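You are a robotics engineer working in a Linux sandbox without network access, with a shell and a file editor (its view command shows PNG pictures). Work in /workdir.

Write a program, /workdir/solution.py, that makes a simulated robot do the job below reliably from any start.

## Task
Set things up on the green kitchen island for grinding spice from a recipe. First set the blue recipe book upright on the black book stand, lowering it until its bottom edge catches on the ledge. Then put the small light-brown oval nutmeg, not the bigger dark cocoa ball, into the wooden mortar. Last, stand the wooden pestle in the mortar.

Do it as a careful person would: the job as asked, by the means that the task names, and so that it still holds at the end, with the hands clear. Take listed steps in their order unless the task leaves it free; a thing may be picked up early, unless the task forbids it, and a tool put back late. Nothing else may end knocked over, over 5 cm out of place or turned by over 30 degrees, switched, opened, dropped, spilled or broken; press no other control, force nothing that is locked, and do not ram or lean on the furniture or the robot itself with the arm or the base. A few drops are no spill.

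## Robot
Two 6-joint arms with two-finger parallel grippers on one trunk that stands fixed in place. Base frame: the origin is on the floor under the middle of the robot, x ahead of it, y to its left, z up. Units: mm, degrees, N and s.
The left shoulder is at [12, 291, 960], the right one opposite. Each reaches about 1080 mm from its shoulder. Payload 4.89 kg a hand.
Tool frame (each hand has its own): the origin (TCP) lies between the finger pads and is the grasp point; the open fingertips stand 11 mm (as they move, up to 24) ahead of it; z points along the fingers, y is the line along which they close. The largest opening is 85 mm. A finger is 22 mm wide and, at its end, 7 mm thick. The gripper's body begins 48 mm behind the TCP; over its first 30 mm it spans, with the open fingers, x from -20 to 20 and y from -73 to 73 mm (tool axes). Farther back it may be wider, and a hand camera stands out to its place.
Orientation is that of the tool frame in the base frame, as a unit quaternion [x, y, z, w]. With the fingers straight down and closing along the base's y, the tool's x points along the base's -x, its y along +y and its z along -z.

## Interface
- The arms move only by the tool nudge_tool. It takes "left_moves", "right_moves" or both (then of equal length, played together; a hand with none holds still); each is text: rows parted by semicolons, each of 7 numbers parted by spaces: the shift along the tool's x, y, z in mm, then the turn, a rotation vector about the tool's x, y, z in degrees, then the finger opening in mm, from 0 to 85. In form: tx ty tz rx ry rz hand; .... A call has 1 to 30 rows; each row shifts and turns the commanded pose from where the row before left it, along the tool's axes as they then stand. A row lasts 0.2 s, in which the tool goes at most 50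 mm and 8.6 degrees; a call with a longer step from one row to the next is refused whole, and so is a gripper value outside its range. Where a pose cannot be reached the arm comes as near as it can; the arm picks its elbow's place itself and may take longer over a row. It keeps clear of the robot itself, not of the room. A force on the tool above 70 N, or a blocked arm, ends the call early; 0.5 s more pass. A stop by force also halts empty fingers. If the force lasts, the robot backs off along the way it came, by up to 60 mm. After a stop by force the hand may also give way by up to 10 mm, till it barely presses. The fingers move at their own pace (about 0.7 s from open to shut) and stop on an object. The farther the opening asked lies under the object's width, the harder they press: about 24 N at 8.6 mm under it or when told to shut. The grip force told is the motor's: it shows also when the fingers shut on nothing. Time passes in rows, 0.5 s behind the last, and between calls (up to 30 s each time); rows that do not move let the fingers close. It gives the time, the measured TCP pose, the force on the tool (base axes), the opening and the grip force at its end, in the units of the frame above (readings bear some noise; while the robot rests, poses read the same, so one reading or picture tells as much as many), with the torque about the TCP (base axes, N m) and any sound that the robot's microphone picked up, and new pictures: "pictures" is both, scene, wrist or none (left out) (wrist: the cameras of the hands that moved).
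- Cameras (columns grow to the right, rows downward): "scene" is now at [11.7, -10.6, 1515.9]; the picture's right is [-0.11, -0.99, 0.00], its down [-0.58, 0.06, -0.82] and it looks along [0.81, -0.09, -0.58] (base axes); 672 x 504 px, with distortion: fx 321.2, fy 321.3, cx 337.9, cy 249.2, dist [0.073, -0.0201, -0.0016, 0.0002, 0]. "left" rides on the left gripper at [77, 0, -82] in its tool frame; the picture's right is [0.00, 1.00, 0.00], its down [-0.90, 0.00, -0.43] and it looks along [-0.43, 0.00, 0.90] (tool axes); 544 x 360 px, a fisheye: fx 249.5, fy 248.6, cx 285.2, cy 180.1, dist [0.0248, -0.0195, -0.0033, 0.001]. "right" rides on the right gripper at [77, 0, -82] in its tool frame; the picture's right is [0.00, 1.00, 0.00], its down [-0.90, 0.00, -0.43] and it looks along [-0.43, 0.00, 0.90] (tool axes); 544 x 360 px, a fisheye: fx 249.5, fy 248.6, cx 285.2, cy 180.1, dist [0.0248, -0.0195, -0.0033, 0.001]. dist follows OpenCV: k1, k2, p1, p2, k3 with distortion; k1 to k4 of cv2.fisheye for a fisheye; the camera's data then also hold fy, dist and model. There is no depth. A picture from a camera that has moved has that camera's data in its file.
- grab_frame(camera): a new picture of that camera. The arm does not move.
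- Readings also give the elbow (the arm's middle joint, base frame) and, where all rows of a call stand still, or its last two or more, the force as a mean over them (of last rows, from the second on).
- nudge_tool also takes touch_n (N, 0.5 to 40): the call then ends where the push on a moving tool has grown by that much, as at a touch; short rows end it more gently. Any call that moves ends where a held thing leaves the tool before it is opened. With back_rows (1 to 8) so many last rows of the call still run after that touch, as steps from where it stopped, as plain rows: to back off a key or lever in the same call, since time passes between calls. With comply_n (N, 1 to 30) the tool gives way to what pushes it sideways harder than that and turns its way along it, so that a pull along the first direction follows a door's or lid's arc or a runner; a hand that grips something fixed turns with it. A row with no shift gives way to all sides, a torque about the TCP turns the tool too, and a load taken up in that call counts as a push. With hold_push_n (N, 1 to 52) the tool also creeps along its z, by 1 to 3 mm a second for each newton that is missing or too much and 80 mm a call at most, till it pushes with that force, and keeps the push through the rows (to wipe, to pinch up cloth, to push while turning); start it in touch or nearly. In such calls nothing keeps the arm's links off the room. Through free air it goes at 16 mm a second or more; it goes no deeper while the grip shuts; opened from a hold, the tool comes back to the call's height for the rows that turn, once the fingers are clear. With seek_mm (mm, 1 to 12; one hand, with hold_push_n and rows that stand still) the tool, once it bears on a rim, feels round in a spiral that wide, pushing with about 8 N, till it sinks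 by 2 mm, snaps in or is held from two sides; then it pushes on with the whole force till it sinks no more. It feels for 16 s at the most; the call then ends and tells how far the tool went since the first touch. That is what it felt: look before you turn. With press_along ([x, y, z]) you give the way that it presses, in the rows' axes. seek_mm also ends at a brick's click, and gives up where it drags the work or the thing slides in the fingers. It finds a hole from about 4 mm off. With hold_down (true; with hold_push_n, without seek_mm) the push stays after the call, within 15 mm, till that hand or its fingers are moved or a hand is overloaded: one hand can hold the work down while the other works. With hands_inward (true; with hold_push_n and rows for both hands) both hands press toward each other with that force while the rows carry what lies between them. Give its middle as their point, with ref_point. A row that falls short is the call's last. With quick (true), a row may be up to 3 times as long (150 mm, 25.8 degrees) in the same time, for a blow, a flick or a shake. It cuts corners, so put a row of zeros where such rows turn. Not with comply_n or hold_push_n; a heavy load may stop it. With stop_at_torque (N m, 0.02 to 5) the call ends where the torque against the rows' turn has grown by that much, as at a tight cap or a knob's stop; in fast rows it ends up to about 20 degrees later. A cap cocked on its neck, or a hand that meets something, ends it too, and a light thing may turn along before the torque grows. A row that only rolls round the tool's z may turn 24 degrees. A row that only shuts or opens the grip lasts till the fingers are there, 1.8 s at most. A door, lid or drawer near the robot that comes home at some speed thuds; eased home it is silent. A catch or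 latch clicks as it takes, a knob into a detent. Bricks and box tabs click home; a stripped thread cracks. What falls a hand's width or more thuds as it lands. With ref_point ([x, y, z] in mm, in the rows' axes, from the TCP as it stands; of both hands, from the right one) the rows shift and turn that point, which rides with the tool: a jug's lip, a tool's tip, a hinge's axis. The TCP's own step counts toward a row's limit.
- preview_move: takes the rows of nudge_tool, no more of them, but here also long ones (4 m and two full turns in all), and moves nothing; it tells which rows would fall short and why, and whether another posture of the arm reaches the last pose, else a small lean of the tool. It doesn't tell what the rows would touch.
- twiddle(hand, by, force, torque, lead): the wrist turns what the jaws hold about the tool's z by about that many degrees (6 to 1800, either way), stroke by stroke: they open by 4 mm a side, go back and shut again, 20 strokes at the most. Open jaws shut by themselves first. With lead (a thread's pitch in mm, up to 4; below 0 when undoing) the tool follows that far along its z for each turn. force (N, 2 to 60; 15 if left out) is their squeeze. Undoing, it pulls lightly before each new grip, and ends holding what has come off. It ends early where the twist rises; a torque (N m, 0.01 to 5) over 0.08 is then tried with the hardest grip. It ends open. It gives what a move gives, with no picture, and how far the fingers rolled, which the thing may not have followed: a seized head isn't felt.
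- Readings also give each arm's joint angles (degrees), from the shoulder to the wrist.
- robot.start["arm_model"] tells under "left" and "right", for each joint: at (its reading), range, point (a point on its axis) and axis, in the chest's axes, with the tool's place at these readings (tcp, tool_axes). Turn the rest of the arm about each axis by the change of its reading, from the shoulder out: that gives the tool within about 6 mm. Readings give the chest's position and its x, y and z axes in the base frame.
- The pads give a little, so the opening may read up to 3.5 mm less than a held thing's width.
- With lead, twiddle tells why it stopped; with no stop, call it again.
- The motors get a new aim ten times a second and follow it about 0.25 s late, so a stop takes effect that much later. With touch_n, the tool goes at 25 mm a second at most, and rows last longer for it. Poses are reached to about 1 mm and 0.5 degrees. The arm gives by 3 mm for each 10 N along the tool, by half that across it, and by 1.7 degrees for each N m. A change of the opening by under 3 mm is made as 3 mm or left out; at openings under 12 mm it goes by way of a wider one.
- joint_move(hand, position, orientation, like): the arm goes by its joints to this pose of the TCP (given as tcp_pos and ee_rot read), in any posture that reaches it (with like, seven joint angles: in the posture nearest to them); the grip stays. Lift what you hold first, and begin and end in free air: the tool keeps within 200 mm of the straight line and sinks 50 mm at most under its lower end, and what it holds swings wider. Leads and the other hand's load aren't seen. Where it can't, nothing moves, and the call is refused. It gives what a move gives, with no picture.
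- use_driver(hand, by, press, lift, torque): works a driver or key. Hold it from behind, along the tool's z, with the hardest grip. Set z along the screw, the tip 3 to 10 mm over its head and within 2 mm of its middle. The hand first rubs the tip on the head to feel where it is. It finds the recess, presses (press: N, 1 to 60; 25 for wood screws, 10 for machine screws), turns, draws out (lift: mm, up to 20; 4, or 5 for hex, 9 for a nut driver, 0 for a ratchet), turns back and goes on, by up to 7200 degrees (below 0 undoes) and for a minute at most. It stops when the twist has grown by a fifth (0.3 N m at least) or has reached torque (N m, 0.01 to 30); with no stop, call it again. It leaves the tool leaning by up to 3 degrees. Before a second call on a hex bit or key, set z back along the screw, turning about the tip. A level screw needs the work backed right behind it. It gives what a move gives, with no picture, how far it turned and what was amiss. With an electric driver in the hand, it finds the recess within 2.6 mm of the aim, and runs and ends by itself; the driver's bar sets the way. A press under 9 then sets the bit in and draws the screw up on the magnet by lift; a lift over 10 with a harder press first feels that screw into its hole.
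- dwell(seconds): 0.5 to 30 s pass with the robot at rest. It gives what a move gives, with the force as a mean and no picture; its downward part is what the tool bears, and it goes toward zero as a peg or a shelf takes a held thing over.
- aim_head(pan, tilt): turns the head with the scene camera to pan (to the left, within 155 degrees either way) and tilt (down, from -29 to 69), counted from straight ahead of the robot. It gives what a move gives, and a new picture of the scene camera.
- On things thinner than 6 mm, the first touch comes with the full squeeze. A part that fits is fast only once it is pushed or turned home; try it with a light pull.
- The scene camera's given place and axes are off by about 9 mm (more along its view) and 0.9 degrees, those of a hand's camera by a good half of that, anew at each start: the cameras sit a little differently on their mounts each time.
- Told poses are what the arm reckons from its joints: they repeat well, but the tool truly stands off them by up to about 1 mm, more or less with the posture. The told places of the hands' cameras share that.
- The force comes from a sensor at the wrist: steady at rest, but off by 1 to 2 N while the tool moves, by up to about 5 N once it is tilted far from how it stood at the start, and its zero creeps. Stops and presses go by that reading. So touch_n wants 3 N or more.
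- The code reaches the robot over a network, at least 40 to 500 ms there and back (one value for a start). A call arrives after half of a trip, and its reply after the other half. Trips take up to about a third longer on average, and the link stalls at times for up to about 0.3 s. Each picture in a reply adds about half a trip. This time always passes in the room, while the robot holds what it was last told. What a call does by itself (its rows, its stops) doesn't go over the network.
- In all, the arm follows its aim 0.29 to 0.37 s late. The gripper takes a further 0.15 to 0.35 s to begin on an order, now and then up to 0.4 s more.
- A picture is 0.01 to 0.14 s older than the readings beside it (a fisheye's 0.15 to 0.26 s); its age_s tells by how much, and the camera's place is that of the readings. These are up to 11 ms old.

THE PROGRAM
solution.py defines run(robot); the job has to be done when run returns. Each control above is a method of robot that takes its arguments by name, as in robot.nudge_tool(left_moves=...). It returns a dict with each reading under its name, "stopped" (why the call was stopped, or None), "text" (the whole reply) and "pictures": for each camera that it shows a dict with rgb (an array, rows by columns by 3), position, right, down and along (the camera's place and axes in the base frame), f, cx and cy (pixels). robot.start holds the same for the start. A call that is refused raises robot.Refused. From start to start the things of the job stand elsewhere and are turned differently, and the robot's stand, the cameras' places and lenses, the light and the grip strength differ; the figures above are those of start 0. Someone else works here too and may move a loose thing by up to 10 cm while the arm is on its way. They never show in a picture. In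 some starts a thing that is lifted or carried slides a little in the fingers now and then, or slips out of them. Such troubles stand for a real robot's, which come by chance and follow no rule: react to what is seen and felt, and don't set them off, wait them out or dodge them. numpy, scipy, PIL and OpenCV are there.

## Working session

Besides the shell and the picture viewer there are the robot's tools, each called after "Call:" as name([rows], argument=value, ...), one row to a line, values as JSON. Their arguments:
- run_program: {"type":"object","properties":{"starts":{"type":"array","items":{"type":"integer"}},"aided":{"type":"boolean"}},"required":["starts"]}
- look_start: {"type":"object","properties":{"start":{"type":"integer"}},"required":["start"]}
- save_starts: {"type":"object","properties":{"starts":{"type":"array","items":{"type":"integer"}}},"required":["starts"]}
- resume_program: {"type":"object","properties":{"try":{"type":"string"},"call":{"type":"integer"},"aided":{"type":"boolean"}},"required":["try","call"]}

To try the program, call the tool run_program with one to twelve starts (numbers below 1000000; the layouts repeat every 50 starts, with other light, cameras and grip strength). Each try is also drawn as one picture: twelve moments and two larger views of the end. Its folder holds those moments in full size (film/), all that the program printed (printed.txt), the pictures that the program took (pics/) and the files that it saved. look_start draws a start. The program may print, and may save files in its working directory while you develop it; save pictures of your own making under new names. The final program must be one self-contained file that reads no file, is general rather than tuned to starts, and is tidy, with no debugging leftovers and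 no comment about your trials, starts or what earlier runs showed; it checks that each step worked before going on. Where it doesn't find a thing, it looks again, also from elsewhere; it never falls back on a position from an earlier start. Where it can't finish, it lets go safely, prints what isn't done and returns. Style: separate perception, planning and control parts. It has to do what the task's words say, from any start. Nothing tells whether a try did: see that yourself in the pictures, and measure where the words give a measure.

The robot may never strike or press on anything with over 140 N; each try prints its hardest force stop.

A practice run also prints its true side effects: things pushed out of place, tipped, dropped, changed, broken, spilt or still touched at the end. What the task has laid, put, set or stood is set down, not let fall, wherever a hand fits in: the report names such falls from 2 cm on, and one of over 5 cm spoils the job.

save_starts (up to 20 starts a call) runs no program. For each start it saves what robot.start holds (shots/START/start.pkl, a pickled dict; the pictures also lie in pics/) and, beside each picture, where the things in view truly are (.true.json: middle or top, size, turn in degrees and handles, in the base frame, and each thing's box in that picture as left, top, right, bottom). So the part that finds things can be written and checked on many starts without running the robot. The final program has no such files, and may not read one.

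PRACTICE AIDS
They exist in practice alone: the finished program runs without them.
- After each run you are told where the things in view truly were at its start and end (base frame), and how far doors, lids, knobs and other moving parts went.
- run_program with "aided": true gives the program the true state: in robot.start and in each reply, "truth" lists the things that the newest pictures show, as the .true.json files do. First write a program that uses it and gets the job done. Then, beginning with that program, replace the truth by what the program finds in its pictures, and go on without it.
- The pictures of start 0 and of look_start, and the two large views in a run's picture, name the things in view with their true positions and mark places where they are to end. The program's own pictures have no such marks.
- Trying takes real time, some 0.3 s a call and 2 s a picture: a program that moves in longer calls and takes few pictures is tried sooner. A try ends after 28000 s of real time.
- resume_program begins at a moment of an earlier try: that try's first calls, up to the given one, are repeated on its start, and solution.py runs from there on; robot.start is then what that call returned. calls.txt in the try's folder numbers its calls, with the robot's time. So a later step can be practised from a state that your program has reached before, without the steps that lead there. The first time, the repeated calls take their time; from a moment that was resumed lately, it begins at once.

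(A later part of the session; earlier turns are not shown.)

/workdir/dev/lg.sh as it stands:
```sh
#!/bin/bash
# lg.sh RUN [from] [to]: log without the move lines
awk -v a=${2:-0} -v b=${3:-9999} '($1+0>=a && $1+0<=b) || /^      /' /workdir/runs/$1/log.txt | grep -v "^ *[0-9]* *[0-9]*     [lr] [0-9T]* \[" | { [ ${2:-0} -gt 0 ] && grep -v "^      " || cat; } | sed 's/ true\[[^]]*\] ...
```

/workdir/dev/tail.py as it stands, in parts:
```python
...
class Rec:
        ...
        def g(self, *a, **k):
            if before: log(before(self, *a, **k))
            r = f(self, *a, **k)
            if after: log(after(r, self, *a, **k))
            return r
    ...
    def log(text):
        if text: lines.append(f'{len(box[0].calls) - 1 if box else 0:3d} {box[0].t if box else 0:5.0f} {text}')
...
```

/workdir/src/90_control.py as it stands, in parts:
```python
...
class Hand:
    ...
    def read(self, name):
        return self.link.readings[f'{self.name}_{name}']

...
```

Call:
run_program(starts=[218,233,209,318,303,305,308,313,316,319,323,327], aided=true)

```text
start 218: the program ran to its end; ended at 348 s after 124 calls; force stops 0; side effects: none; picture: runs/038_start218/film.png
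truly, at the start (base frame, mm): recipe book middle [588.0, -340.0, 1048.0], turned -90.0 degrees; book stand middle [762.0, -61.0, 1041.0], turned 73.0 degrees; nutmeg middle [462.0, 269.0, 950.0], turned 180.0 degrees; wooden mortar middle [704.0, 219.0, 993.0], turned 38.0 degrees; pestle middle [759.0, 414.0, 961.0], turned -180.0 degrees
truly, at the end (base frame, mm): recipe book middle [759.0, -58.0, 1060.0], turned 73.0 degrees; book stand middle [761.0, -60.0, 1041.0], turned 73.0 degrees; nutmeg middle [693.0, 200.0, 989.0], turned -139.0 degrees; wooden mortar middle [704.0, 219.0, 993.0], turned 38.0 degrees; pestle middle [723.0, 230.0, 1075.0], turned -12.0 degrees; soup pot middle [530.0, -340.0, 1020.0], turned 90.0 degrees; lid middle [710.0, 520.0, 1052.0], turned -100.0 degrees; cocoa ball middle [520.0, 280.0, 956.0], turned 90.0 degrees
51 Trying again: the recipe book did not come down on the book stand as it should.
t348 calls125 real730 cpu49 mem434

start 233: the program ran to its end; ended at 287 s after 107 calls; force stops 0; side effects: none; picture: runs/038_start233/film.png
truly, at the start (base frame, mm): recipe book middle [638.0, -340.0, 1048.0], turned -90.0 degrees; book stand middle [862.0, -2.0, 1041.0], turned -100.0 degrees; nutmeg middle [522.0, 115.0, 950.0], turned 16.0 degrees; wooden mortar middle [771.0, 262.0, 993.0], turned -100.0 degrees; pestle middle [809.0, 413.0, 961.0], turned -180.0 degrees
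truly, at the end (base frame, mm): recipe book middle [862.0, -9.0, 1059.0], turned -100.0 degrees; book stand middle [861.0, -2.0, 1041.0], turned -100.0 degrees; nutmeg middle [773.0, 287.0, 989.0], turned 99.0 degrees; wooden mortar middle [771.0, 262.0, 993.0], turned -100.0 degrees; pestle middle [779.0, 241.0, 1075.0], turned 97.0 degrees; soup pot middle [580.0, -340.0, 1020.0], turned 90.0 degrees
truly, parts that move: left island drawer slides from 0 (shut) to 343 (open) mm: 0 at the start, 0 to 0 on the way, 0 at the end
t287 calls108 real672 cpu43 mem361

start 209: the program ran to its end; ended at 357 s after 139 calls; force stops 0; side effects: none; picture: runs/038_start209/film.png
truly, at the start (base frame, mm): recipe book middle [688.0, -340.0, 1048.0], turned -90.0 degrees; book stand middle [846.0, 3.0, 1041.0], turned 33.0 degrees; nutmeg middle [704.0, 375.0, 950.0], turned -54.0 degrees; wooden mortar middle [844.0, 297.0, 993.0], turned -91.0 degrees; pestle middle [859.0, 413.0, 961.0], turned -180.0 degrees
truly, at the end (base frame, mm): recipe book middle [844.0, 8.0, 1060.0], turned 33.0 degrees; book stand middle [846.0, 4.0, 1041.0], turned 33.0 degrees; nutmeg middle [837.0, 324.0, 989.0], turned -109.0 degrees; wooden mortar middle [844.0, 297.0, 993.0], turned -91.0 degrees; pestle middle [853.0, 277.0, 1075.0], turned -135.0 degrees; soup pot middle [630.0, -340.0, 1020.0], turned 90.0 degrees
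105 Trying again: the pestle slipped out of the fingers.
t357 calls140 real809 cpu53 mem402

start 318: the program ran to its end; ended at 345 s after 125 calls; force stops 0; side effects: none; picture: runs/038_start318/film.png
truly, at the start (base frame, mm): recipe book middle [588.0, -340.0, 1048.0], turned -90.0 degrees; book stand middle [762.0, -61.0, 1041.0], turned 73.0 degrees; nutmeg middle [462.0, 269.0, 950.0], turned 180.0 degrees; wooden mortar middle [704.0, 219.0, 993.0], turned 38.0 degrees; pestle middle [759.0, 413.0, 961.0], turned -180.0 degrees
truly, at the end (base frame, mm): recipe book middle [759.0, -60.0, 1060.0], turned 73.0 degrees; book stand middle [762.0, -61.0, 1041.0], turned 73.0 degrees; nutmeg middle [691.0, 191.0, 990.0], turned -112.0 degrees; wooden mortar middle [704.0, 219.0, 993.0], turned 38.0 degrees; pestle middle [718.0, 236.0, 1075.0], turned -8.0 degrees; soup pot middle [530.0, -340.0, 1020.0], turned 90.0 degrees; lid middle [710.0, 520.0, 1052.0], turned -100.0 degrees; cocoa ball middle [520.0, 280.0, 956.0], turned 90.0 degrees
95 Trying again: the pestle slipped out of the fingers.
t345 calls126 real772 cpu56 mem428

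start 303: the program ran to its end; ended at 316 s after 118 calls; force stops 0; side effects: none; picture: runs/038_start303/film.png
truly, at the start (base frame, mm): recipe book middle [638.0, -340.0, 1048.0], turned -90.0 degrees; book stand middle [725.0, -18.0, 1041.0], turned -100.0 degrees; nutmeg middle [494.0, 337.0, 950.0], turned 81.0 degrees; wooden mortar middle [701.0, 231.0, 993.0], turned -143.0 degrees; pestle middle [809.0, 413.0, 961.0], turned -180.0 degrees
truly, at the end (base frame, mm): recipe book middle [727.0, -24.0, 1060.0], turned -100.0 degrees; book stand middle [726.0, -18.0, 1041.0], turned -100.0 degrees; nutmeg middle [713.0, 252.0, 988.0], turned 61.0 degrees; wooden mortar middle [702.0, 231.0, 993.0], turned -143.0 degrees; pestle middle [690.0, 213.0, 1075.0], turned 172.0 degrees; soup pot middle [580.0, -340.0, 1020.0], turned 90.0 degrees
t316 calls119 real726 cpu62 mem406

start 305: the program ran to its end; ended at 342 s after 110 calls; force stops 0; side effects: none; picture: runs/038_start305/film.png
truly, at the start (base frame, mm): recipe book middle [638.0, -340.0, 1048.0], turned -90.0 degrees; book stand middle [770.0, 17.0, 1041.0], turned 161.0 degrees; nutmeg middle [582.0, 102.0, 950.0], turned -62.0 degrees; wooden mortar middle [811.0, 269.0, 993.0], turned 5.0 degrees; pestle middle [809.0, 413.0, 961.0], turned -180.0 degrees
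truly, at the end (base frame, mm): recipe book middle [768.0, 12.0, 1060.0], turned 161.0 degrees; book stand middle [770.0, 16.0, 1041.0], turned 161.0 degrees; nutmeg middle [787.0, 272.0, 990.0], turned 8.0 degrees; wooden mortar middle [810.0, 269.0, 993.0], turned 5.0 degrees; pestle middle [831.0, 277.0, 1075.0], turned -40.0 degrees; soup pot middle [580.0, -340.0, 1020.0], turned 90.0 degrees
truly, parts that move: left island drawer slides from 0 (shut) to 343 (open) mm: 0 at the start, 0 to 0 on the way, 0 at the end
t342 calls111 real742 cpu53 mem395

start 308: the program ran to its end; ended at 305 s after 110 calls; force stops 0; side effects: none; picture: runs/038_start308/film.png
truly, at the start (base frame, mm): recipe book middle [638.0, -340.0, 1048.0], turned -90.0 degrees; book stand middle [786.0, 18.0, 1041.0], turned 14.0 degrees; nutmeg middle [446.0, 116.0, 950.0], turned -125.0 degrees; wooden mortar middle [756.0, 247.0, 993.0], turned -69.0 degrees; pestle middle [809.0, 413.0, 961.0], turned -180.0 degrees
truly, at the end (base frame, mm): recipe book middle [783.0, 20.0, 1059.0], turned 14.0 degrees; book stand middle [786.0, 18.0, 1041.0], turned 14.0 degrees; nutmeg middle [741.0, 267.0, 989.0], turned -140.0 degrees; wooden mortar middle [756.0, 247.0, 993.0], turned -69.0 degrees; pestle middle [774.0, 233.0, 1075.0], turned -112.0 degrees; soup pot middle [580.0, -340.0, 1020.0], turned 90.0 degrees
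truly, parts that move: left island drawer slides from 0 (shut) to 343 (open) mm: 0 at the start, 0 to 0 on the way, 0 at the end
t305 calls111 real700 cpu51 mem417

start 313: the program ran to its end; ended at 312 s after 108 calls; force stops 0; side effects: none; picture: runs/038_start313/film.png
truly, at the start (base frame, mm): recipe book middle [638.0, -390.0, 1048.0], turned -90.0 degrees; book stand middle [798.0, -31.0, 1041.0], turned -161.0 degrees; nutmeg middle [471.0, 115.0, 950.0], turned -125.0 degrees; wooden mortar middle [708.0, 149.0, 993.0], turned -99.0 degrees; pestle middle [809.0, 364.0, 961.0], turned -180.0 degrees
truly, at the end (base frame, mm): recipe book middle [796.0, -34.0, 1060.0], turned -161.0 degrees; book stand middle [798.0, -31.0, 1041.0], turned -161.0 degrees; nutmeg middle [703.0, 172.0, 989.0], turned -123.0 degrees; wooden mortar middle [708.0, 149.0, 993.0], turned -99.0 degrees; pestle middle [711.0, 128.0, 1075.0], turned -144.0 degrees; soup pot middle [580.0, -390.0, 1020.0], turned 90.0 degrees
truly, parts that move: left island drawer slides from 0 (shut) to 343 (open) mm: 0 at the start, 0 to 0 on the way, 0 at the end
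t312 calls109 real707 cpu45 mem395

start 316: the program ran to its end; ended at 437 s after 151 calls; force stops 0; side effects: none; picture: runs/038_start316/film.png
truly, at the start (base frame, mm): recipe book middle [688.0, -340.0, 1048.0], turned -90.0 degrees; book stand middle [1010.0, -56.0, 1041.0], turned 93.0 degrees; nutmeg middle [499.0, 164.0, 950.0], turned 107.0 degrees; wooden mortar middle [801.0, -4.0, 993.0], turned -143.0 degrees; pestle middle [859.0, 413.0, 961.0], turned -180.0 degrees
truly, at the end (base frame, mm): recipe book middle [1003.0, -27.0, 1061.0], turned 93.0 degrees; book stand middle [1010.0, -56.0, 1041.0], turned 93.0 degrees; nutmeg middle [828.0, 9.0, 990.0], turned 44.0 degrees; wooden mortar middle [801.0, -4.0, 993.0], turned -143.0 degrees; pestle middle [792.0, -25.0, 1075.0], turned 174.0 degrees; soup pot middle [630.0, -340.0, 1020.0], turned 90.0 degrees
truly, parts that move: left island drawer slides from 0 (shut) to 343 (open) mm: 0 at the start, 0 to 0 on the way, 0 at the end
58 Trying again: there is no free way for the arm.
134 Trying again: the pestle did not come down on the mortar as it should.
t437 calls152 real954 cpu85 mem379

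start 319: the program ran to its end; ended at 278 s after 112 calls; force stops 0; side effects: none; picture: runs/038_start319/film.png
truly, at the start (base frame, mm): recipe book middle [588.0, -390.0, 1048.0], turned -90.0 degrees; book stand middle [808.0, -90.0, 1041.0], turned -105.0 degrees; nutmeg middle [412.0, 81.0, 950.0], turned -84.0 degrees; wooden mortar middle [661.0, 150.0, 993.0], turned 45.0 degrees; pestle middle [759.0, 363.0, 961.0], turned -180.0 degrees; cocoa ball middle [520.0, 230.0, 956.0], turned 90.0 degrees
truly, at the end (base frame, mm): recipe book middle [813.0, -91.0, 1060.0], turned -105.0 degrees; book stand middle [809.0, -90.0, 1041.0], turned -105.0 degrees; nutmeg middle [646.0, 130.0, 990.0], turned -156.0 degrees; wooden mortar middle [661.0, 150.0, 993.0], turned 45.0 degrees; pestle middle [674.0, 167.0, 1075.0], turned -2.0 degrees; soup pot middle [530.0, -390.0, 1020.0], turned 90.0 degrees; lid middle [710.0, 470.0, 1052.0], turned -100.0 degrees
truly, parts that move: left island drawer slides from 0 (shut) to 343 (open) mm: 0 at the start, 0 to 0 on the way, 0 at the end
t278 calls113 real625 cpu43 mem329

start 323: the program ran to its end; ended at 330 s after 122 calls; force stops 0; side effects: none; picture: runs/038_start323/film.png
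truly, at the start (base frame, mm): recipe book middle [638.0, -340.0, 1048.0], turned -90.0 degrees; book stand middle [719.0, -53.0, 1041.0], turned 158.0 degrees; nutmeg middle [621.0, 214.0, 950.0], turned 28.0 degrees; wooden mortar middle [762.0, 250.0, 993.0], turned 87.0 degrees; pestle middle [809.0, 413.0, 961.0], turned -180.0 degrees
truly, at the end (base frame, mm): recipe book middle [716.0, -55.0, 1059.0], turned 158.0 degrees; book stand middle [719.0, -53.0, 1041.0], turned 158.0 degrees; nutmeg middle [751.0, 222.0, 990.0], turned 93.0 degrees; wooden mortar middle [762.0, 250.0, 993.0], turned 87.0 degrees; pestle middle [752.0, 270.0, 1075.0], turned 43.0 degrees; soup pot middle [580.0, -340.0, 1020.0], turned 90.0 degrees
truly, parts that move: left island drawer slides from 0 (shut) to 343 (open) mm: 0 at the start, 0 to 0 on the way, 0 at the end
92 Trying again: the pestle slipped out of the fingers.
t330 calls123 real713 cpu49 mem399

start 327: the program ran to its end; ended at 315 s after 126 calls; force stops 0; side effects: none; picture: runs/038_start327/film.png
truly, at the start (base frame, mm): recipe book middle [638.0, -340.0, 1048.0], turned -90.0 degrees; book stand middle [925.0, -37.0, 1041.0], turned -118.0 degrees; nutmeg middle [625.0, -6.0, 950.0], turned 68.0 degrees; wooden mortar middle [721.0, 173.0, 993.0], turned 164.0 degrees; pestle middle [809.0, 413.0, 961.0], turned -180.0 degrees
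truly, at the end (base frame, mm): recipe book middle [926.0, -41.0, 1059.0], turned -118.0 degrees; book stand middle [925.0, -37.0, 1041.0], turned -118.0 degrees; nutmeg middle [737.0, 162.0, 990.0], turned 139.0 degrees; wooden mortar middle [721.0, 173.0, 993.0], turned 164.0 degrees; pestle middle [703.0, 185.0, 1075.0], turned 113.0 degrees; soup pot middle [580.0, -340.0, 1020.0], turned 90.0 degrees
truly, parts that move: left island drawer slides from 0 (shut) to 343 (open) mm: 0 at the start, 0 to 0 on the way, 0 at the end
97 Trying again: the pestle slipped out of the fingers.
t315 calls127 real683 cpu41 mem437
```

```bash
cd /workdir; cp -r src src_038; for d in runs/038_*; do echo "$(basename $d) $(grep -m1 'g0.00/' $d/log.txt | sed 's/.*g0.00\///; s/ F.*//') | $(grep -E 'g(20.5|19.8|19.2|18.7|18.2|17.6|17.0|16.3|15.6)/' $d/log.txt | sed 's/.* g\([0-9.]*\/[0-9.]*\) \([0-9.]*\)N.*/\1:\2/' | tr '\n' ' ' | cut -c1-220)"; done
```

```text
038_start209 16.1 20.2N | 20.5/20.8:0.0 19.8/20.4:0.8 19.2/20.4:1.8 19.2/20.4:1.9 19.2/20.4:1.7 19.2/20.4:1.7 19.2/20.4:1.1 19.2/20.4:1.8 
038_start218 16.0 43.7N | 20.5/20.5:0.2 19.8/20.0:1.9 19.8/20.0:1.3 19.8/20.0:2.1 19.8/20.0:1.8 19.8/20.0:2.3 19.8/20.0:1.3 
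038_start233 16.0 45.3N | 20.5/20.9:1.0 19.8/20.3:2.9 19.8/20.3:2.3 19.8/20.3:2.2 19.8/20.3:2.3 19.8/20.3:1.9 19.8/20.3:2.2 
038_start303 16.1 43.9N | 20.5/20.4:0.3 19.8/20.4:0.2 19.2/19.7:1.0 18.7/19.7:2.8 18.7/19.7:2.8 18.7/19.7:2.6 18.7/19.7:3.0 18.7/19.7:3.0 18.7/19.7:2.7 18.7/19.7:3.1 
038_start305 16.0 23.8N | 20.5/20.4:0.2 19.8/20.4:1.4 19.2/20.4:1.8 19.2/20.4:1.7 19.2/20.4:1.6 19.2/20.4:2.0 19.2/19.9:1.8 19.2/19.9:1.6 
038_start308 15.9 33.0N | 20.5/20.8:0.6 19.8/20.5:1.7 19.8/20.5:1.9 19.8/20.5:2.7 19.8/20.5:1.6 19.8/20.5:1.6 19.8/20.5:1.6 
038_start313 16.0 27.6N | 20.5/20.8:0.7 19.8/20.8:2.3 19.8/20.8:2.2 19.8/20.8:2.1 19.8/20.8:1.5 19.8/20.8:1.8 19.8/20.3:1.9 
038_start316 16.0 44.6N | 20.5/20.8:0.8 19.8/20.4:1.9 19.8/20.4:2.9 19.8/20.4:2.2 19.8/20.4:2.4 19.8/20.4:2.7 19.8/20.4:2.0 
038_start318 16.0 29.7N | 20.5/20.5:0.2 19.8/20.0:1.5 19.8/20.0:1.5 19.8/20.0:1.6 19.8/20.0:1.6 19.8/20.0:0.8 19.8/20.0:1.2 
038_start319 16.0 35.5N | 20.5/20.3:0.1 19.8/20.3:0.1 19.2/20.0:1.4 18.7/19.6:2.4 18.7/19.6:2.1 18.7/19.6:2.1 18.7/19.6:2.5 18.7/19.6:2.5 18.7/19.6:2.1 
038_start323 16.1 22.5N | 20.5/20.5:0.1 19.8/20.5:1.4 19.2/20.5:2.1 19.2/20.5:1.5 19.2/20.5:1.7 19.2/20.5:1.7 19.2/20.5:1.7 19.2/20.1:1.1 
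038_start327 16.0 30.7N | 20.5/20.5:0.1 19.8/20.5:0.0 19.2/19.8:1.1 18.7/19.2:1.1 18.2/18.9:2.2 18.2/18.9:2.3 18.2/18.9:2.0 18.2/18.9:1.5 18.2/18.9:2.1 18.2/18.9:2.0 
```

```bash
cd /workdir && dev/lg.sh 038_start218 30 62; echo; dev/lg.sh 038_start316 120 150
```

```text
 31 90 locate book v2 True [0.73/202] err[0 0 0] yaw-90.0 tilt12 up29
 34 106 SET_DOWN book
 34 106 goal at[ 0 -10 120] up18
 40 128 locate stand v2 True [0.80/214] err[0 1 0] yaw73.0 tilt0 up0
 40 128 follow True [0.50/62 0.49/61 0.56/116] [-0.8 0. 0.9 -0. -0.1 -0.1] err[0 1 0] yaw52.0 tilt3
 40 128 goal at[ 0 -10 120] up18
 43 134 locate stand v2 True [0.68/157] err[0 1 0] yaw73.0 tilt0 up0
 43 134 follow True [0.33/52 0.34/51 0.47/117] [ 1.8 4.2 -3.5 0. 4. -1.7] err[-6 -5 3] yaw73.0 tilt0
 43 134 goal at[ 0 -10 120] up18
 46 138 locate stand v2 True [0.66/140] err[0 1 0] yaw73.0 tilt0 up0
 46 138 follow True [0.49/117 0.50/116 0.52/116] [-0.1 -0.3 -0.5 0. 0.1 -0.1] err[-7 -6 2] yaw72.0 tilt4
 46 138 goal at[ 0 -10 120] up18
 50 144 locate stand v2 True [0.64/136] err[0 1 0] yaw73.0 tilt0 up0
 50 144 follow True [0.53/111 0.54/111 0.58/111] [ 0. -0.3 -0.2 0.2 -0. -0.1] err[-6 -6 3] yaw73.0 tilt4
 51 149 PRINT Trying again: the book did not come down on the stand as it should.
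 51 149 SET_DOWN book
 51 149 goal at[ 0 -16 121] up15
 56 161 locate stand v2 True [0.80/135] err[0 1 0] yaw73.0 tilt0 up0
 56 161 follow True [0.38/173 0.61/175 0.74/168] [ 0.6 -3.2 5.2 0.1 -4.2 1.9] err[ 0 -1 -1] yaw72.0 tilt5
 56 161 goal at[ 0 -16 121] up15
 59 166 locate stand v2 True [0.75/132] err[0 0 0] yaw73.0 tilt0 up0
 59 166 follow True [0.77/168 0.77/168] [-0.6 -0.6 -0.3 -0.2 -0. 0. ] err[ 0 -2 0] yaw72.0 tilt4
 59 166 goal at[ 0 -16 121] up15

120 363 SET_DOWN pestle
120 363 goal at[ -8 -21 135] up0
126 381 locate mortar v2 True [0.79/171] err[0 0 0] yaw-143.0 tilt0 up0 pep36/98.8
126 381 follow True [0.51/112 0.51/110 0.52/112] [-0. -0.4 0.3 0.3 -0.3 0.4] err[ 0 -1 1] yaw-130.0 tilt82
126 381 goal at[ -8 -21 135] up0
129 386 locate mortar v2 True [0.71/100] err[0 0 0] yaw-143.0 tilt0 up0 pep36/79.0
129 386 follow True [0.46/69 0.51/73 0.50/73] [-0.4 0.1 0.8 0. 0.1 0.1] err[ 1 0 -1] yaw-40.0 tilt89
129 386 goal at[ -8 -21 135] up0
133 395 locate mortar v2 True [0.70/112] err[0 0 0] yaw-143.0 tilt0 up0 pep36/63.2
133 395 follow True [0.38/45 0.49/45 0.53/45] [-0.1 -0. 7.9 -0. 5.3 -0. ] err[ 7 -9 -3] yaw-26.0 tilt89
134 400 PRINT Trying again: the pestle did not come down on the mortar as it should.
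134 400 SET_DOWN pestle
134 400 goal at[ -8 -21 135] up0
138 405 locate mortar v2 True [0.69/93] err[0 0 0] yaw-143.0 tilt0 up0 pep36/50.6
138 405 follow True [0.36/74 0.59/78 0.60/79] [ 0.6 -0.1 -7.2 -0. -6.4 -0.1] err[ 1 0 -2] yaw-53.0 tilt83
138 405 goal at[ -8 -21 135] up0
141 408 locate mortar v2 True [0.72/90] err[1 0 0] yaw-143.0 tilt0 up0 pep36/40.5
141 408 follow True [0.54/77 0.55/76 0.55/77] [-0.1 -0.1 0. -0. -0. -0.1] err[ 2 0 -1] yaw0.0 tilt90
141 408 goal at[ -8 -21 135] up0
145 417 locate mortar v2 True [0.72/98] err[1 1 0] yaw-143.0 tilt0 up0 pep36/32.4
145 417 follow True [0.55/48 0.58/48 0.58/49] [-0. 0. 0.4 0. -0. 0. ] err[ 1 0 -2] yaw11.0 tilt90
149 424 locate pestle v2 True [0.56/58 s0.30/50 0.54/58] err[ 0 -2 -2] yaw174.0 tilt90 up2 pep34/27.4
```

Call:
run_program(starts=[300,301,302,304,306,307,309,310,311,312,314,315], aided=true)

```text
start 300: the program ran to its end; ended at 297 s after 110 calls; force stops 0; side effects: none; picture: runs/039_start300/film.png
truly, at the start (base frame, mm): recipe book middle [638.0, -390.0, 1048.0], turned -90.0 degrees; book stand middle [843.0, -108.0, 1041.0], turned -102.0 degrees; nutmeg middle [558.0, -122.0, 950.0], turned 120.0 degrees; wooden mortar middle [735.0, 166.0, 993.0], turned 107.0 degrees; pestle middle [809.0, 363.0, 961.0], turned -180.0 degrees
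truly, at the end (base frame, mm): recipe book middle [848.0, -111.0, 1060.0], turned -102.0 degrees; book stand middle [845.0, -108.0, 1041.0], turned -102.0 degrees; wooden mortar middle [735.0, 166.0, 993.0], turned 107.0 degrees; pestle middle [733.0, 188.0, 1075.0], turned 57.0 degrees; soup pot middle [580.0, -390.0, 1020.0], turned 90.0 degrees
truly, parts that move: left island drawer slides from 0 (shut) to 343 (open) mm: 0 at the start, 0 to 0 on the way, 0 at the end
t296 calls111 real545 cpu45 mem388

start 301: the program ran to its end; ended at 450 s after 151 calls; force stops 0; side effects: none; picture: runs/039_start301/film.png
truly, at the start (base frame, mm): recipe book middle [638.0, -340.0, 1048.0], turned -90.0 degrees; book stand middle [848.0, 0.0, 1041.0], turned -155.0 degrees; nutmeg middle [613.0, -27.0, 950.0], turned -88.0 degrees; wooden mortar middle [742.0, 206.0, 993.0], turned 90.0 degrees; pestle middle [809.0, 414.0, 961.0], turned -180.0 degrees
truly, at the end (base frame, mm): recipe book middle [778.0, -67.0, 1059.0], turned -158.0 degrees; book stand middle [780.0, -64.0, 1041.0], turned -158.0 degrees; nutmeg middle [734.0, 183.0, 990.0], turned -107.0 degrees; wooden mortar middle [742.0, 206.0, 993.0], turned 90.0 degrees; pestle middle [745.0, 228.0, 1075.0], turned 40.0 degrees; soup pot middle [580.0, -340.0, 1020.0], turned 90.0 degrees
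truly, parts that move: left island drawer slides from 0 (shut) to 343 (open) mm: 0 at the start, 0 to 0 on the way, 0 at the end
95 Trying again: the pestle slipped out of the fingers.
105 Trying again: the mortar is out of reach with this grasp.
109 Trying again: the mortar is out of reach with this grasp.
113 Trying again: the mortar is out of reach with this grasp.
t450 calls152 real810 cpu71 mem380

start 302: the program ran to its end; ended at 362 s after 126 calls; force stops 0; side effects: none; picture: runs/039_start302/film.png
truly, at the start (base frame, mm): recipe book middle [638.0, -390.0, 1048.0], turned -90.0 degrees; book stand middle [696.0, -73.0, 1041.0], turned -49.0 degrees; nutmeg middle [510.0, 307.0, 950.0], turned 47.0 degrees; wooden mortar middle [768.0, 196.0, 993.0], turned 57.0 degrees; pestle middle [809.0, 364.0, 961.0], turned -180.0 degrees
truly, at the end (base frame, mm): recipe book middle [696.0, -68.0, 1059.0], turned -49.0 degrees; book stand middle [696.0, -72.0, 1041.0], turned -49.0 degrees; nutmeg middle [752.0, 176.0, 990.0], turned 62.0 degrees; wooden mortar middle [768.0, 196.0, 993.0], turned 57.0 degrees; pestle middle [773.0, 218.0, 1075.0], turned 13.0 degrees; soup pot middle [580.0, -390.0, 1020.0], turned 90.0 degrees
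69 Trying again: the nutmeg slipped out of the fingers.
t361 calls127 real618 cpu52 mem327

start 304: the program ran to its end; ended at 295 s after 115 calls; force stops 0; side effects: none; picture: runs/039_start304/film.png
truly, at the start (base frame, mm): recipe book middle [688.0, -340.0, 1048.0], turned -90.0 degrees; book stand middle [879.0, -11.0, 1041.0], turned 32.0 degrees; nutmeg middle [705.0, 169.0, 950.0], turned -143.0 degrees; wooden mortar middle [839.0, 262.0, 993.0], turned 66.0 degrees; pestle middle [859.0, 413.0, 961.0], turned -180.0 degrees
truly, at the end (base frame, mm): recipe book middle [875.0, -10.0, 1059.0], turned 32.0 degrees; book stand middle [879.0, -10.0, 1041.0], turned 32.0 degrees; nutmeg middle [840.0, 232.0, 989.0], turned -82.0 degrees; wooden mortar middle [839.0, 262.0, 993.0], turned 66.0 degrees; pestle middle [844.0, 283.0, 1075.0], turned 20.0 degrees; soup pot middle [630.0, -340.0, 1020.0], turned 90.0 degrees
truly, parts that move: left island drawer slides from 0 (shut) to 343 (open) mm: 0 at the start, 0 to 0 on the way, 0 at the end
t295 calls116 real566 cpu57 mem376

start 306: the program ran to its end; ended at 317 s after 110 calls; force stops 0; side effects: none; picture: runs/039_start306/film.png
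truly, at the start (base frame, mm): recipe book middle [638.0, -340.0, 1048.0], turned -90.0 degrees; book stand middle [762.0, -51.0, 1041.0], turned -30.0 degrees; nutmeg middle [444.0, 134.0, 950.0], turned -101.0 degrees; wooden mortar middle [702.0, 277.0, 993.0], turned 98.0 degrees; pestle middle [809.0, 414.0, 961.0], turned -180.0 degrees
truly, at the end (base frame, mm): recipe book middle [761.0, -47.0, 1059.0], turned -30.0 degrees; book stand middle [762.0, -51.0, 1041.0], turned -30.0 degrees; nutmeg middle [700.0, 254.0, 990.0], turned -84.0 degrees; wooden mortar middle [702.0, 277.0, 993.0], turned 98.0 degrees; pestle middle [705.0, 299.0, 1075.0], turned 47.0 degrees; soup pot middle [580.0, -340.0, 1020.0], turned 90.0 degrees
truly, parts that move: left island drawer slides from 0 (shut) to 343 (open) mm: 0 at the start, 0 to 0 on the way, 0 at the end
t317 calls111 real570 cpu53 mem375

start 307: the program ran to its end; ended at 307 s after 113 calls; force stops 0; side effects: none; picture: runs/039_start307/film.png
truly, at the start (base frame, mm): recipe book middle [688.0, -290.0, 1048.0], turned -90.0 degrees; book stand middle [853.0, 61.0, 1041.0], turned -37.0 degrees; nutmeg middle [689.0, 247.0, 950.0], turned 44.0 degrees; wooden mortar middle [848.0, 285.0, 993.0], turned -73.0 degrees; pestle middle [859.0, 463.0, 961.0], turned -180.0 degrees
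truly, at the end (base frame, mm): recipe book middle [853.0, 67.0, 1060.0], turned -37.0 degrees; book stand middle [853.0, 61.0, 1041.0], turned -37.0 degrees; nutmeg middle [847.0, 305.0, 990.0], turned 81.0 degrees; wooden mortar middle [848.0, 285.0, 993.0], turned -74.0 degrees; pestle middle [866.0, 274.0, 1075.0], turned -117.0 degrees; soup pot middle [630.0, -290.0, 1020.0], turned 90.0 degrees
truly, parts that move: left island drawer slides from 0 (shut) to 343 (open) mm: 0 at the start, 0 to 0 on the way, 0 at the end
34 Trying again: there is no free way for the arm.
t307 calls114 real594 cpu70 mem371

start 309: the program ran to its end; ended at 336 s after 128 calls; force stops 0; side effects: none; picture: runs/039_start309/film.png
truly, at the start (base frame, mm): recipe book middle [688.0, -340.0, 1048.0], turned -90.0 degrees; book stand middle [846.0, 3.0, 1041.0], turned 33.0 degrees; nutmeg middle [704.0, 375.0, 950.0], turned -54.0 degrees; wooden mortar middle [844.0, 297.0, 993.0], turned -91.0 degrees; pestle middle [859.0, 414.0, 961.0], turned -180.0 degrees
truly, at the end (base frame, mm): recipe book middle [844.0, 8.0, 1060.0], turned 33.0 degrees; book stand middle [846.0, 4.0, 1041.0], turned 33.0 degrees; wooden mortar middle [844.0, 297.0, 993.0], turned -91.0 degrees; pestle middle [855.0, 280.0, 1075.0], turned -136.0 degrees; soup pot middle [630.0, -340.0, 1020.0], turned 90.0 degrees
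t336 calls129 real611 cpu50 mem359

start 310: the program ran to its end; ended at 286 s after 111 calls; force stops 0; side effects: none; picture: runs/039_start310/film.png
truly, at the start (base frame, mm): recipe book middle [588.0, -340.0, 1048.0], turned -90.0 degrees; book stand middle [796.0, -70.0, 1041.0], turned 5.0 degrees; nutmeg middle [577.0, -48.0, 950.0], turned 73.0 degrees; wooden mortar middle [676.0, 201.0, 993.0], turned 41.0 degrees; pestle middle [759.0, 413.0, 961.0], turned -180.0 degrees; soup pot middle [530.0, -340.0, 1020.0], turned 90.0 degrees
truly, at the end (base frame, mm): recipe book middle [795.0, -66.0, 1060.0], turned 5.0 degrees; book stand middle [796.0, -69.0, 1041.0], turned 5.0 degrees; nutmeg middle [669.0, 182.0, 990.0], turned 36.0 degrees; wooden mortar middle [676.0, 201.0, 993.0], turned 41.0 degrees; pestle middle [692.0, 216.0, 1075.0], turned -6.0 degrees; soup pot middle [530.0, -340.0, 1020.0], turned 90.0 degrees; lid middle [710.0, 520.0, 1052.0], turned -100.0 degrees; cocoa ball middle [520.0, 280.0, 956.0], turned 90.0 degrees
truly, parts that move: left island drawer slides from 0 (shut) to 343 (open) mm: 0 at the start, 0 to 0 on the way, 0 at the end
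t286 calls112 real513 cpu49 mem415

start 311: the program ran to its end; ended at 337 s after 111 calls; force stops 0; side effects: none; picture: runs/039_start311/film.png
truly, at the start (base frame, mm): recipe book middle [688.0, -290.0, 1048.0], turned -90.0 degrees; book stand middle [850.0, 50.0, 1041.0], turned 168.0 degrees; nutmeg middle [626.0, 5.0, 950.0], turned 49.0 degrees; wooden mortar middle [831.0, 278.0, 993.0], turned 73.0 degrees; pestle middle [859.0, 463.0, 961.0], turned -180.0 degrees
truly, at the end (base frame, mm): recipe book middle [846.0, 48.0, 1059.0], turned 168.0 degrees; book stand middle [850.0, 49.0, 1041.0], turned 168.0 degrees; nutmeg middle [834.0, 256.0, 989.0], turned 78.0 degrees; wooden mortar middle [831.0, 278.0, 993.0], turned 73.0 degrees; pestle middle [838.0, 300.0, 1075.0], turned 25.0 degrees; soup pot middle [630.0, -290.0, 1020.0], turned 90.0 degrees
truly, parts that move: left island drawer slides from 0 (shut) to 343 (open) mm: 0 at the start, 0 to 0 on the way, 0 at the end
t336 calls112 real589 cpu47 mem368

start 312: the program ran to its end; ended at 495 s after 156 calls; force stops 0; side effects: recipe book tipped; picture: runs/039_start312/film.png
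truly, at the start (base frame, mm): recipe book middle [688.0, -340.0, 1048.0], turned -90.0 degrees; book stand middle [903.0, -6.0, 1041.0], turned -176.0 degrees; nutmeg middle [528.0, 136.0, 950.0], turned -108.0 degrees; wooden mortar middle [841.0, 293.0, 993.0], turned -92.0 degrees; pestle middle [859.0, 414.0, 961.0], turned -180.0 degrees
truly, at the end (base frame, mm): recipe book middle [734.0, -86.0, 948.0], turned -161.0 degrees; book stand middle [903.0, -6.0, 1041.0], turned -176.0 degrees; nutmeg middle [528.0, 136.0, 950.0], turned -108.0 degrees; wooden mortar middle [841.0, 293.0, 993.0], turned -92.0 degrees; pestle middle [859.0, 414.0, 961.0], turned -180.0 degrees; soup pot middle [631.0, -340.0, 1020.0], turned 90.0 degrees
truly, parts that move: left island drawer slides from 0 (shut) to 343 (open) mm: 0 at the start, 0 to 0 on the way, 0 at the end
48 Trying again: the recipe book slipped out of the fingers.
50 Trying again: no hand can take the recipe book where it lies.
58 Trying again: no hand can take the recipe book where it lies.
66 Trying again: no hand can take the recipe book where it lies.
74 Trying again: no hand can take the recipe book where it lies.
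82 Trying again: no hand can take the recipe book where it lies.
90 Trying again: no hand can take the recipe book where it lies.
98 Trying again: no hand can take the recipe book where it lies.
106 Trying again: no hand can take the recipe book where it lies.
114 Trying again: no hand can take the recipe book where it lies.
122 Trying again: no hand can take the recipe book where it lies.
130 Trying again: no hand can take the recipe book where it lies.
138 Trying again: no hand can take the recipe book where it lies.
146 Trying again: no hand can take the recipe book where it lies.
154 Giving up: too many attempts failed. Not done: the recipe book on the stand, the nutmeg in the mortar, the pestle in the mortar.
t495 calls157 real927 cpu164 mem326

start 314: the program ran to its end; ended at 278 s after 109 calls; force stops 0; side effects: none; picture: runs/039_start314/film.png
truly, at the start (base frame, mm): recipe book middle [588.0, -390.0, 1048.0], turned -90.0 degrees; book stand middle [822.0, -109.0, 1041.0], turned -155.0 degrees; nutmeg middle [502.0, 342.0, 950.0], turned 66.0 degrees; wooden mortar middle [704.0, 132.0, 993.0], turned -22.0 degrees; pestle middle [759.0, 364.0, 961.0], turned -180.0 degrees; cocoa ball middle [520.0, 230.0, 956.0], turned 90.0 degrees
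truly, at the end (base frame, mm): recipe book middle [824.0, -113.0, 1060.0], turned -154.0 degrees; book stand middle [822.0, -109.0, 1041.0], turned -154.0 degrees; nutmeg middle [682.0, 145.0, 990.0], turned 160.0 degrees; wooden mortar middle [704.0, 132.0, 993.0], turned -22.0 degrees; pestle middle [725.0, 132.0, 1075.0], turned -67.0 degrees; soup pot middle [530.0, -390.0, 1020.0], turned 90.0 degrees; lid middle [710.0, 470.0, 1052.0], turned -100.0 degrees
truly, parts that move: left island drawer slides from 0 (shut) to 343 (open) mm: 0 at the start, 0 to 0 on the way, 0 at the end
t278 calls110 real512 cpu46 mem368

start 315: the program ran to its end; ended at 287 s after 108 calls; force stops 0; side effects: none; picture: runs/039_start315/film.png
truly, at the start (base frame, mm): recipe book middle [588.0, -290.0, 1048.0], turned -90.0 degrees; book stand middle [828.0, 40.0, 1041.0], turned 171.0 degrees; nutmeg middle [579.0, 99.0, 950.0], turned -131.0 degrees; wooden mortar middle [669.0, 324.0, 993.0], turned -3.0 degrees; pestle middle [759.0, 463.0, 961.0], turned -180.0 degrees; soup pot middle [530.0, -290.0, 1020.0], turned 90.0 degrees
truly, at the end (base frame, mm): recipe book middle [825.0, 33.0, 1061.0], turned 172.0 degrees; book stand middle [828.0, 39.0, 1041.0], turned 172.0 degrees; nutmeg middle [642.0, 321.0, 989.0], turned -22.0 degrees; wooden mortar middle [669.0, 324.0, 993.0], turned -3.0 degrees; pestle middle [689.0, 332.0, 1075.0], turned -48.0 degrees; soup pot middle [530.0, -290.0, 1020.0], turned 90.0 degrees; cocoa ball middle [520.0, 330.0, 956.0], turned 90.0 degrees; lid middle [710.0, 570.0, 1052.0], turned -100.0 degrees
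truly, parts that move: left island drawer slides from 0 (shut) to 343 (open) mm: 0 at the start, 0 to 0 on the way, 0 at the end
t287 calls109 real530 cpu50 mem418
```

```bash
cd /workdir; awk '$1>=26 && $1<=51' runs/039_start312/log.txt | cut -c1-190
```

```text
 26    52     l 19 [ 399  449 1350] g85.0/85.3 0.1N F[-1.3, 0.6, -0.2] 
 26    52 chart 0.66/505 0.82/764 0.85/328 0.73/773 0.70/325 0.82/261
 26    52 PICK_UP recipe book
 26    52   grasp left cost101 gap40 so90 at[-68   0  94] z[ 0.94  0.   -0.34] phi70 s1
 27    72     l 1 [ 399  449 1350] g40.0/40.3 0.0N F[-1.4, 0.5, -0.4] 
 28    78     l 27 [ 750 -188 1156] g40.0/40.3 0.2N F[-0.4, 0.5, 1.4] 
 29    82     r 11 [ 609 -397 1212] g85.0/85.3 0.0N F[-0.4, 0.0, 1.6] 
 31    82   locate recipe book v2 True [0.61/160 s0.61/157] err[ 0 -1 -1] true[ 688 -340 1048] yaw-90.0 tilt12 up29
 32    91     l 24T [ 734 -271 1130] g40.0/40.3 0.0N F[0.3, 1.5, 3.5] 
 33    92     l 1 [ 733 -272 1129] g0.00/15.9 39.7N F[-0.7, -0.8, 2.5] 
 34    99     l 30 [ 708 -240 1297] g0.00/15.9 39.5N F[-0.7, 0.5, -1.1] 
 34    99 SET_DOWN recipe book
 34    99 PASS_OVER recipe book
 34    99   pass right cost19 gap40 so90 at[62  0 73] z[-0.71  0.   -0.71] phi-45 s-1
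 35   110     l 22 [ 582   43 1218] g0.00/15.9 39.5N F[0.0, 0.1, -1.9] 
 36   112     r 1 [ 609 -397 1212] g40.0/40.3 0.0N F[-0.3, -0.3, 1.8] 
 37   118     r 21 [ 394   36 1268] g40.0/40.3 0.2N F[0.1, -1.0, 1.1] 
 39   118   follow True [0.19/152 0.73/154] [-1.7  0.1  0.4 -0.4  8.6  0.4] err[ 1  0 -2] true[ 525   13 1124] yaw-123.0 tilt8
 39   118   pass right cost19 gap40 so90 at[62  0 73] z[-0.71  0.   -0.71] phi-45 s-1
 40   126     r 25 [ 487 -132 1233] g40.0/40.3 0.0N F[-0.1, 1.1, 2.4] 
 41   126   follow True [0.66/263 0.66/263] [-0.1  0.2 -0.2  0.2  0.1 -0.4] err[ 1  0 -1] true[ 525   13 1124] yaw-123.0 tilt9
 42   132     r 24T [ 507  -60 1183] g40.0/40.3 0.0N F[-0.3, 0.8, 3.0] 
 43   133     r 1 [ 508  -60 1183] g0.00/15.9 40.0N F[-0.5, 0.5, 3.7] 
 44   135     l 1 [ 583   43 1218] g40.0/40.3 0.1N F[-0.2, -0.3, 1.3] 
 45   139     l 18T [ 634  110 1246] g40.0/40.3 0.1N F[-0.1, -0.5, 1.2] 
 46   144     l 23 [ 400  450 1352] g40.0/40.3 0.0N F[-0.8, 0.5, -0.5] 
 46   144 SET_DOWN recipe book
 46   144   goal at[  0 -22 122] up12
 47   147     r 14 [ 705  -47 1237] g0.00/0.0 28.0N F[-0.4, 0.5, 2.6] stopped in row 10 (right hand): the held thing left the tool; the commanded pose is now the measured one
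 48   150 PRINT Trying again: the recipe book slipped out of the fingers.
 50   150   locate recipe book v2 True [0.18/242 s0.80/232 0.16/280 0.43/29] err[-8  3 12] true[734 -86 948] yaw-161.0 tilt72 up92
 50   150 PICK_UP recipe book
 50   150 PRINT Trying again: no hand can take the recipe book where it lies.
 51   160     r 24 [ 663  -64 1139] g0.00/0.0 28.8N F[0.5, -0.1, -0.2] 
```

View /workdir/runs/039_start312/film.png

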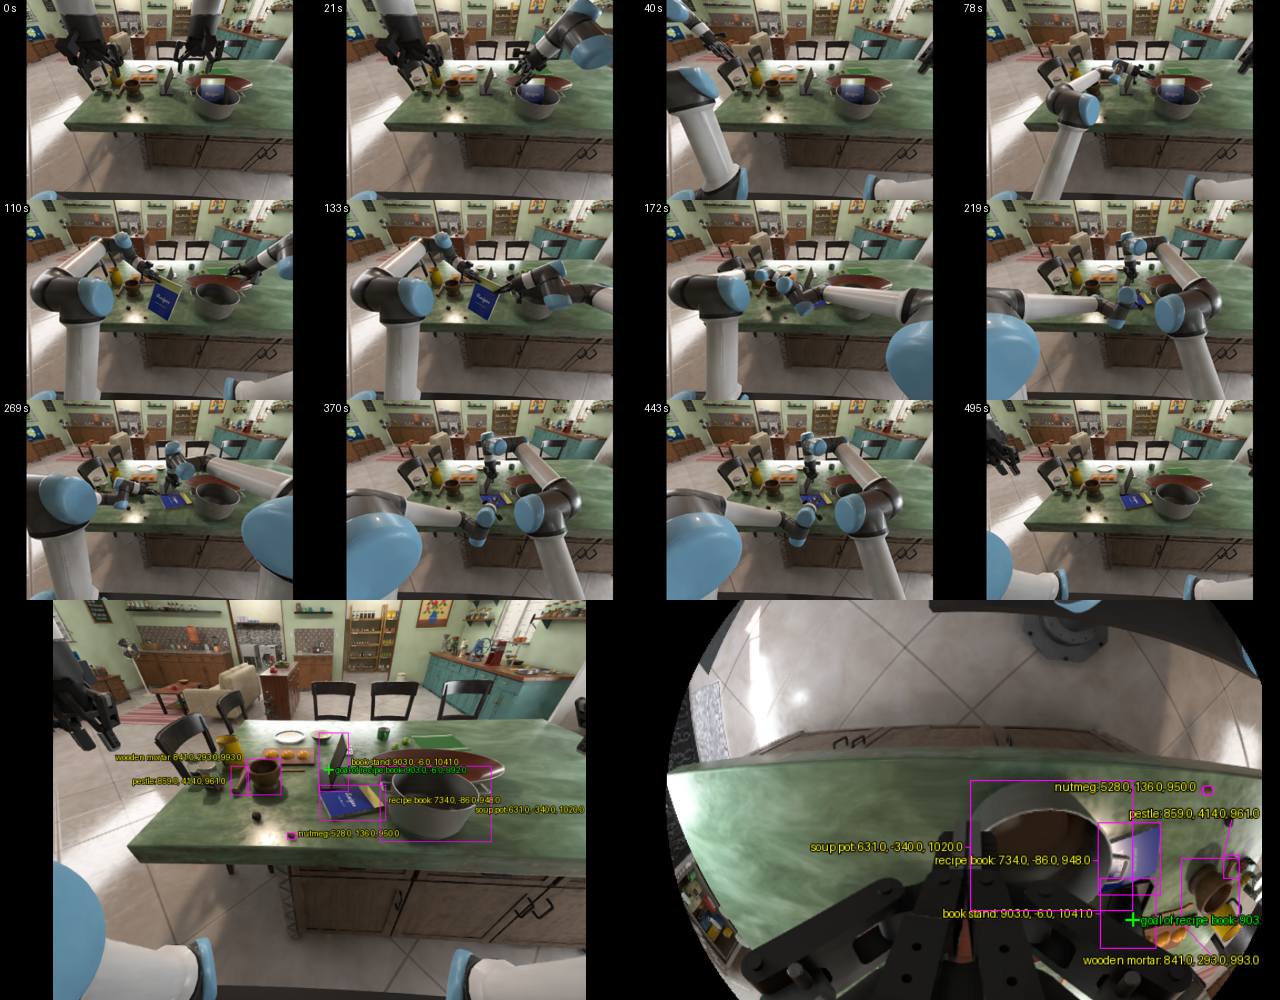

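```bash
cd /workdir && python - <<'E'
import glob,re,os
n=0; ev=[]
for d in sorted(glob.glob('runs/0*_start*')):
    b=int(os.path.basename(d)[:3])
    if b in (22,23,24) or b<16 or not os.path.exists(d+'/log.txt'): continue
    L=open(d+'/log.txt').read().split('\n'); n+=1
    grasp='';tg=0;zg=0;pg=None
    for i,l in enumerate(L):
        if '  grasp ' in l or '  pass ' in l: grasp=re.sub(r'.*at(\[.*?\]).*(phi\S+).*',r'\1 \2',l)
        m=re.match(r'\s*(\d+)\s+(\d+)\s+[lr] 1 \[\s*(\S+)\s+(\S+)\s+(\S+)\] g(0.00|17.5|19|18)',l)
        if m: tg=int(m[2]); pg=[int(m[k]) for k in (3,4,5)]
        if 'slipped out' in l:
            p=[x for x in L[max(0,i-3):i] if re.match(r'\s*\d+\s+\d+\s+[lr] ',x)][-1]
            m=re.match(r'\s*(\d+)\s+(\d+)\s+[lr] (\S+) \[\s*(\S+)\s+(\S+)\s+(\S+)\]',p)
            ev.append((l.split('the ')[1].split(' slipped')[0],os.path.basename(d),grasp,int(m[2])-tg,[int(m[k])-q for k,q in zip((4,5,6),pg)]))
print(n)
for e in sorted(ev): print(*e)
E
```

```text
122
nutmeg 028_start218 [16  0  0] phi-90 1 [0, 0, 2]
nutmeg 029_start218 [16  0  0] phi-90 5 [-25, 10, 114]
nutmeg 039_start302 [16  0  0] phi-90 5 [-28, 5, 114]
pestle 016_start10 [ 9 -2 24] phi-60 2 [-6, 0, 30]
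pestle 016_start12 [ 8 -1 43] phi-45 2 [-6, -1, 29]
pestle 021_start66 [ 6  0 38] phi-60 4 [-23, -2, 95]
pestle 021_start66 [ 9 -2 40] phi-60 4 [-27, 0, 118]
pestle 026_start200 [ 6  0 38] phi-60 2 [0, 0, 41]
pestle 026_start200 [ 9 -2 24] phi-60 2 [-11, 1, 50]
pestle 027_start210 [ 9 -2 24] phi-60 3 [-15, 0, 59]
pestle 029_start222 [ 5  0 23] phi-45 2 [-12, 1, 50]
pestle 029_start229 [ 9 -2 24] phi-60 4 [-28, 0, 114]
pestle 029_start266 [ 9 -2 40] phi-60 18 [-8, -121, 203]
pestle 038_start209 [ 5  0 60] phi-45 3 [-15, 0, 59]
pestle 038_start318 [ 9 -2 24] phi-60 1 [-9, 0, 36]
pestle 038_start323 [ 8 -1 26] phi-45 3 [-13, 1, 52]
pestle 038_start327 [10 -2 21] phi-75 5 [-27, 0, 114]
pestle 039_start301 [10 -2 21] phi-75 3 [-12, 1, 53]
recipe book 020_start81 [ 0  0 84] phi-15 12 [-35, 27, 120]
recipe book 039_start312 [62  0 73] phi-45 14 [197, 13, 54]
```

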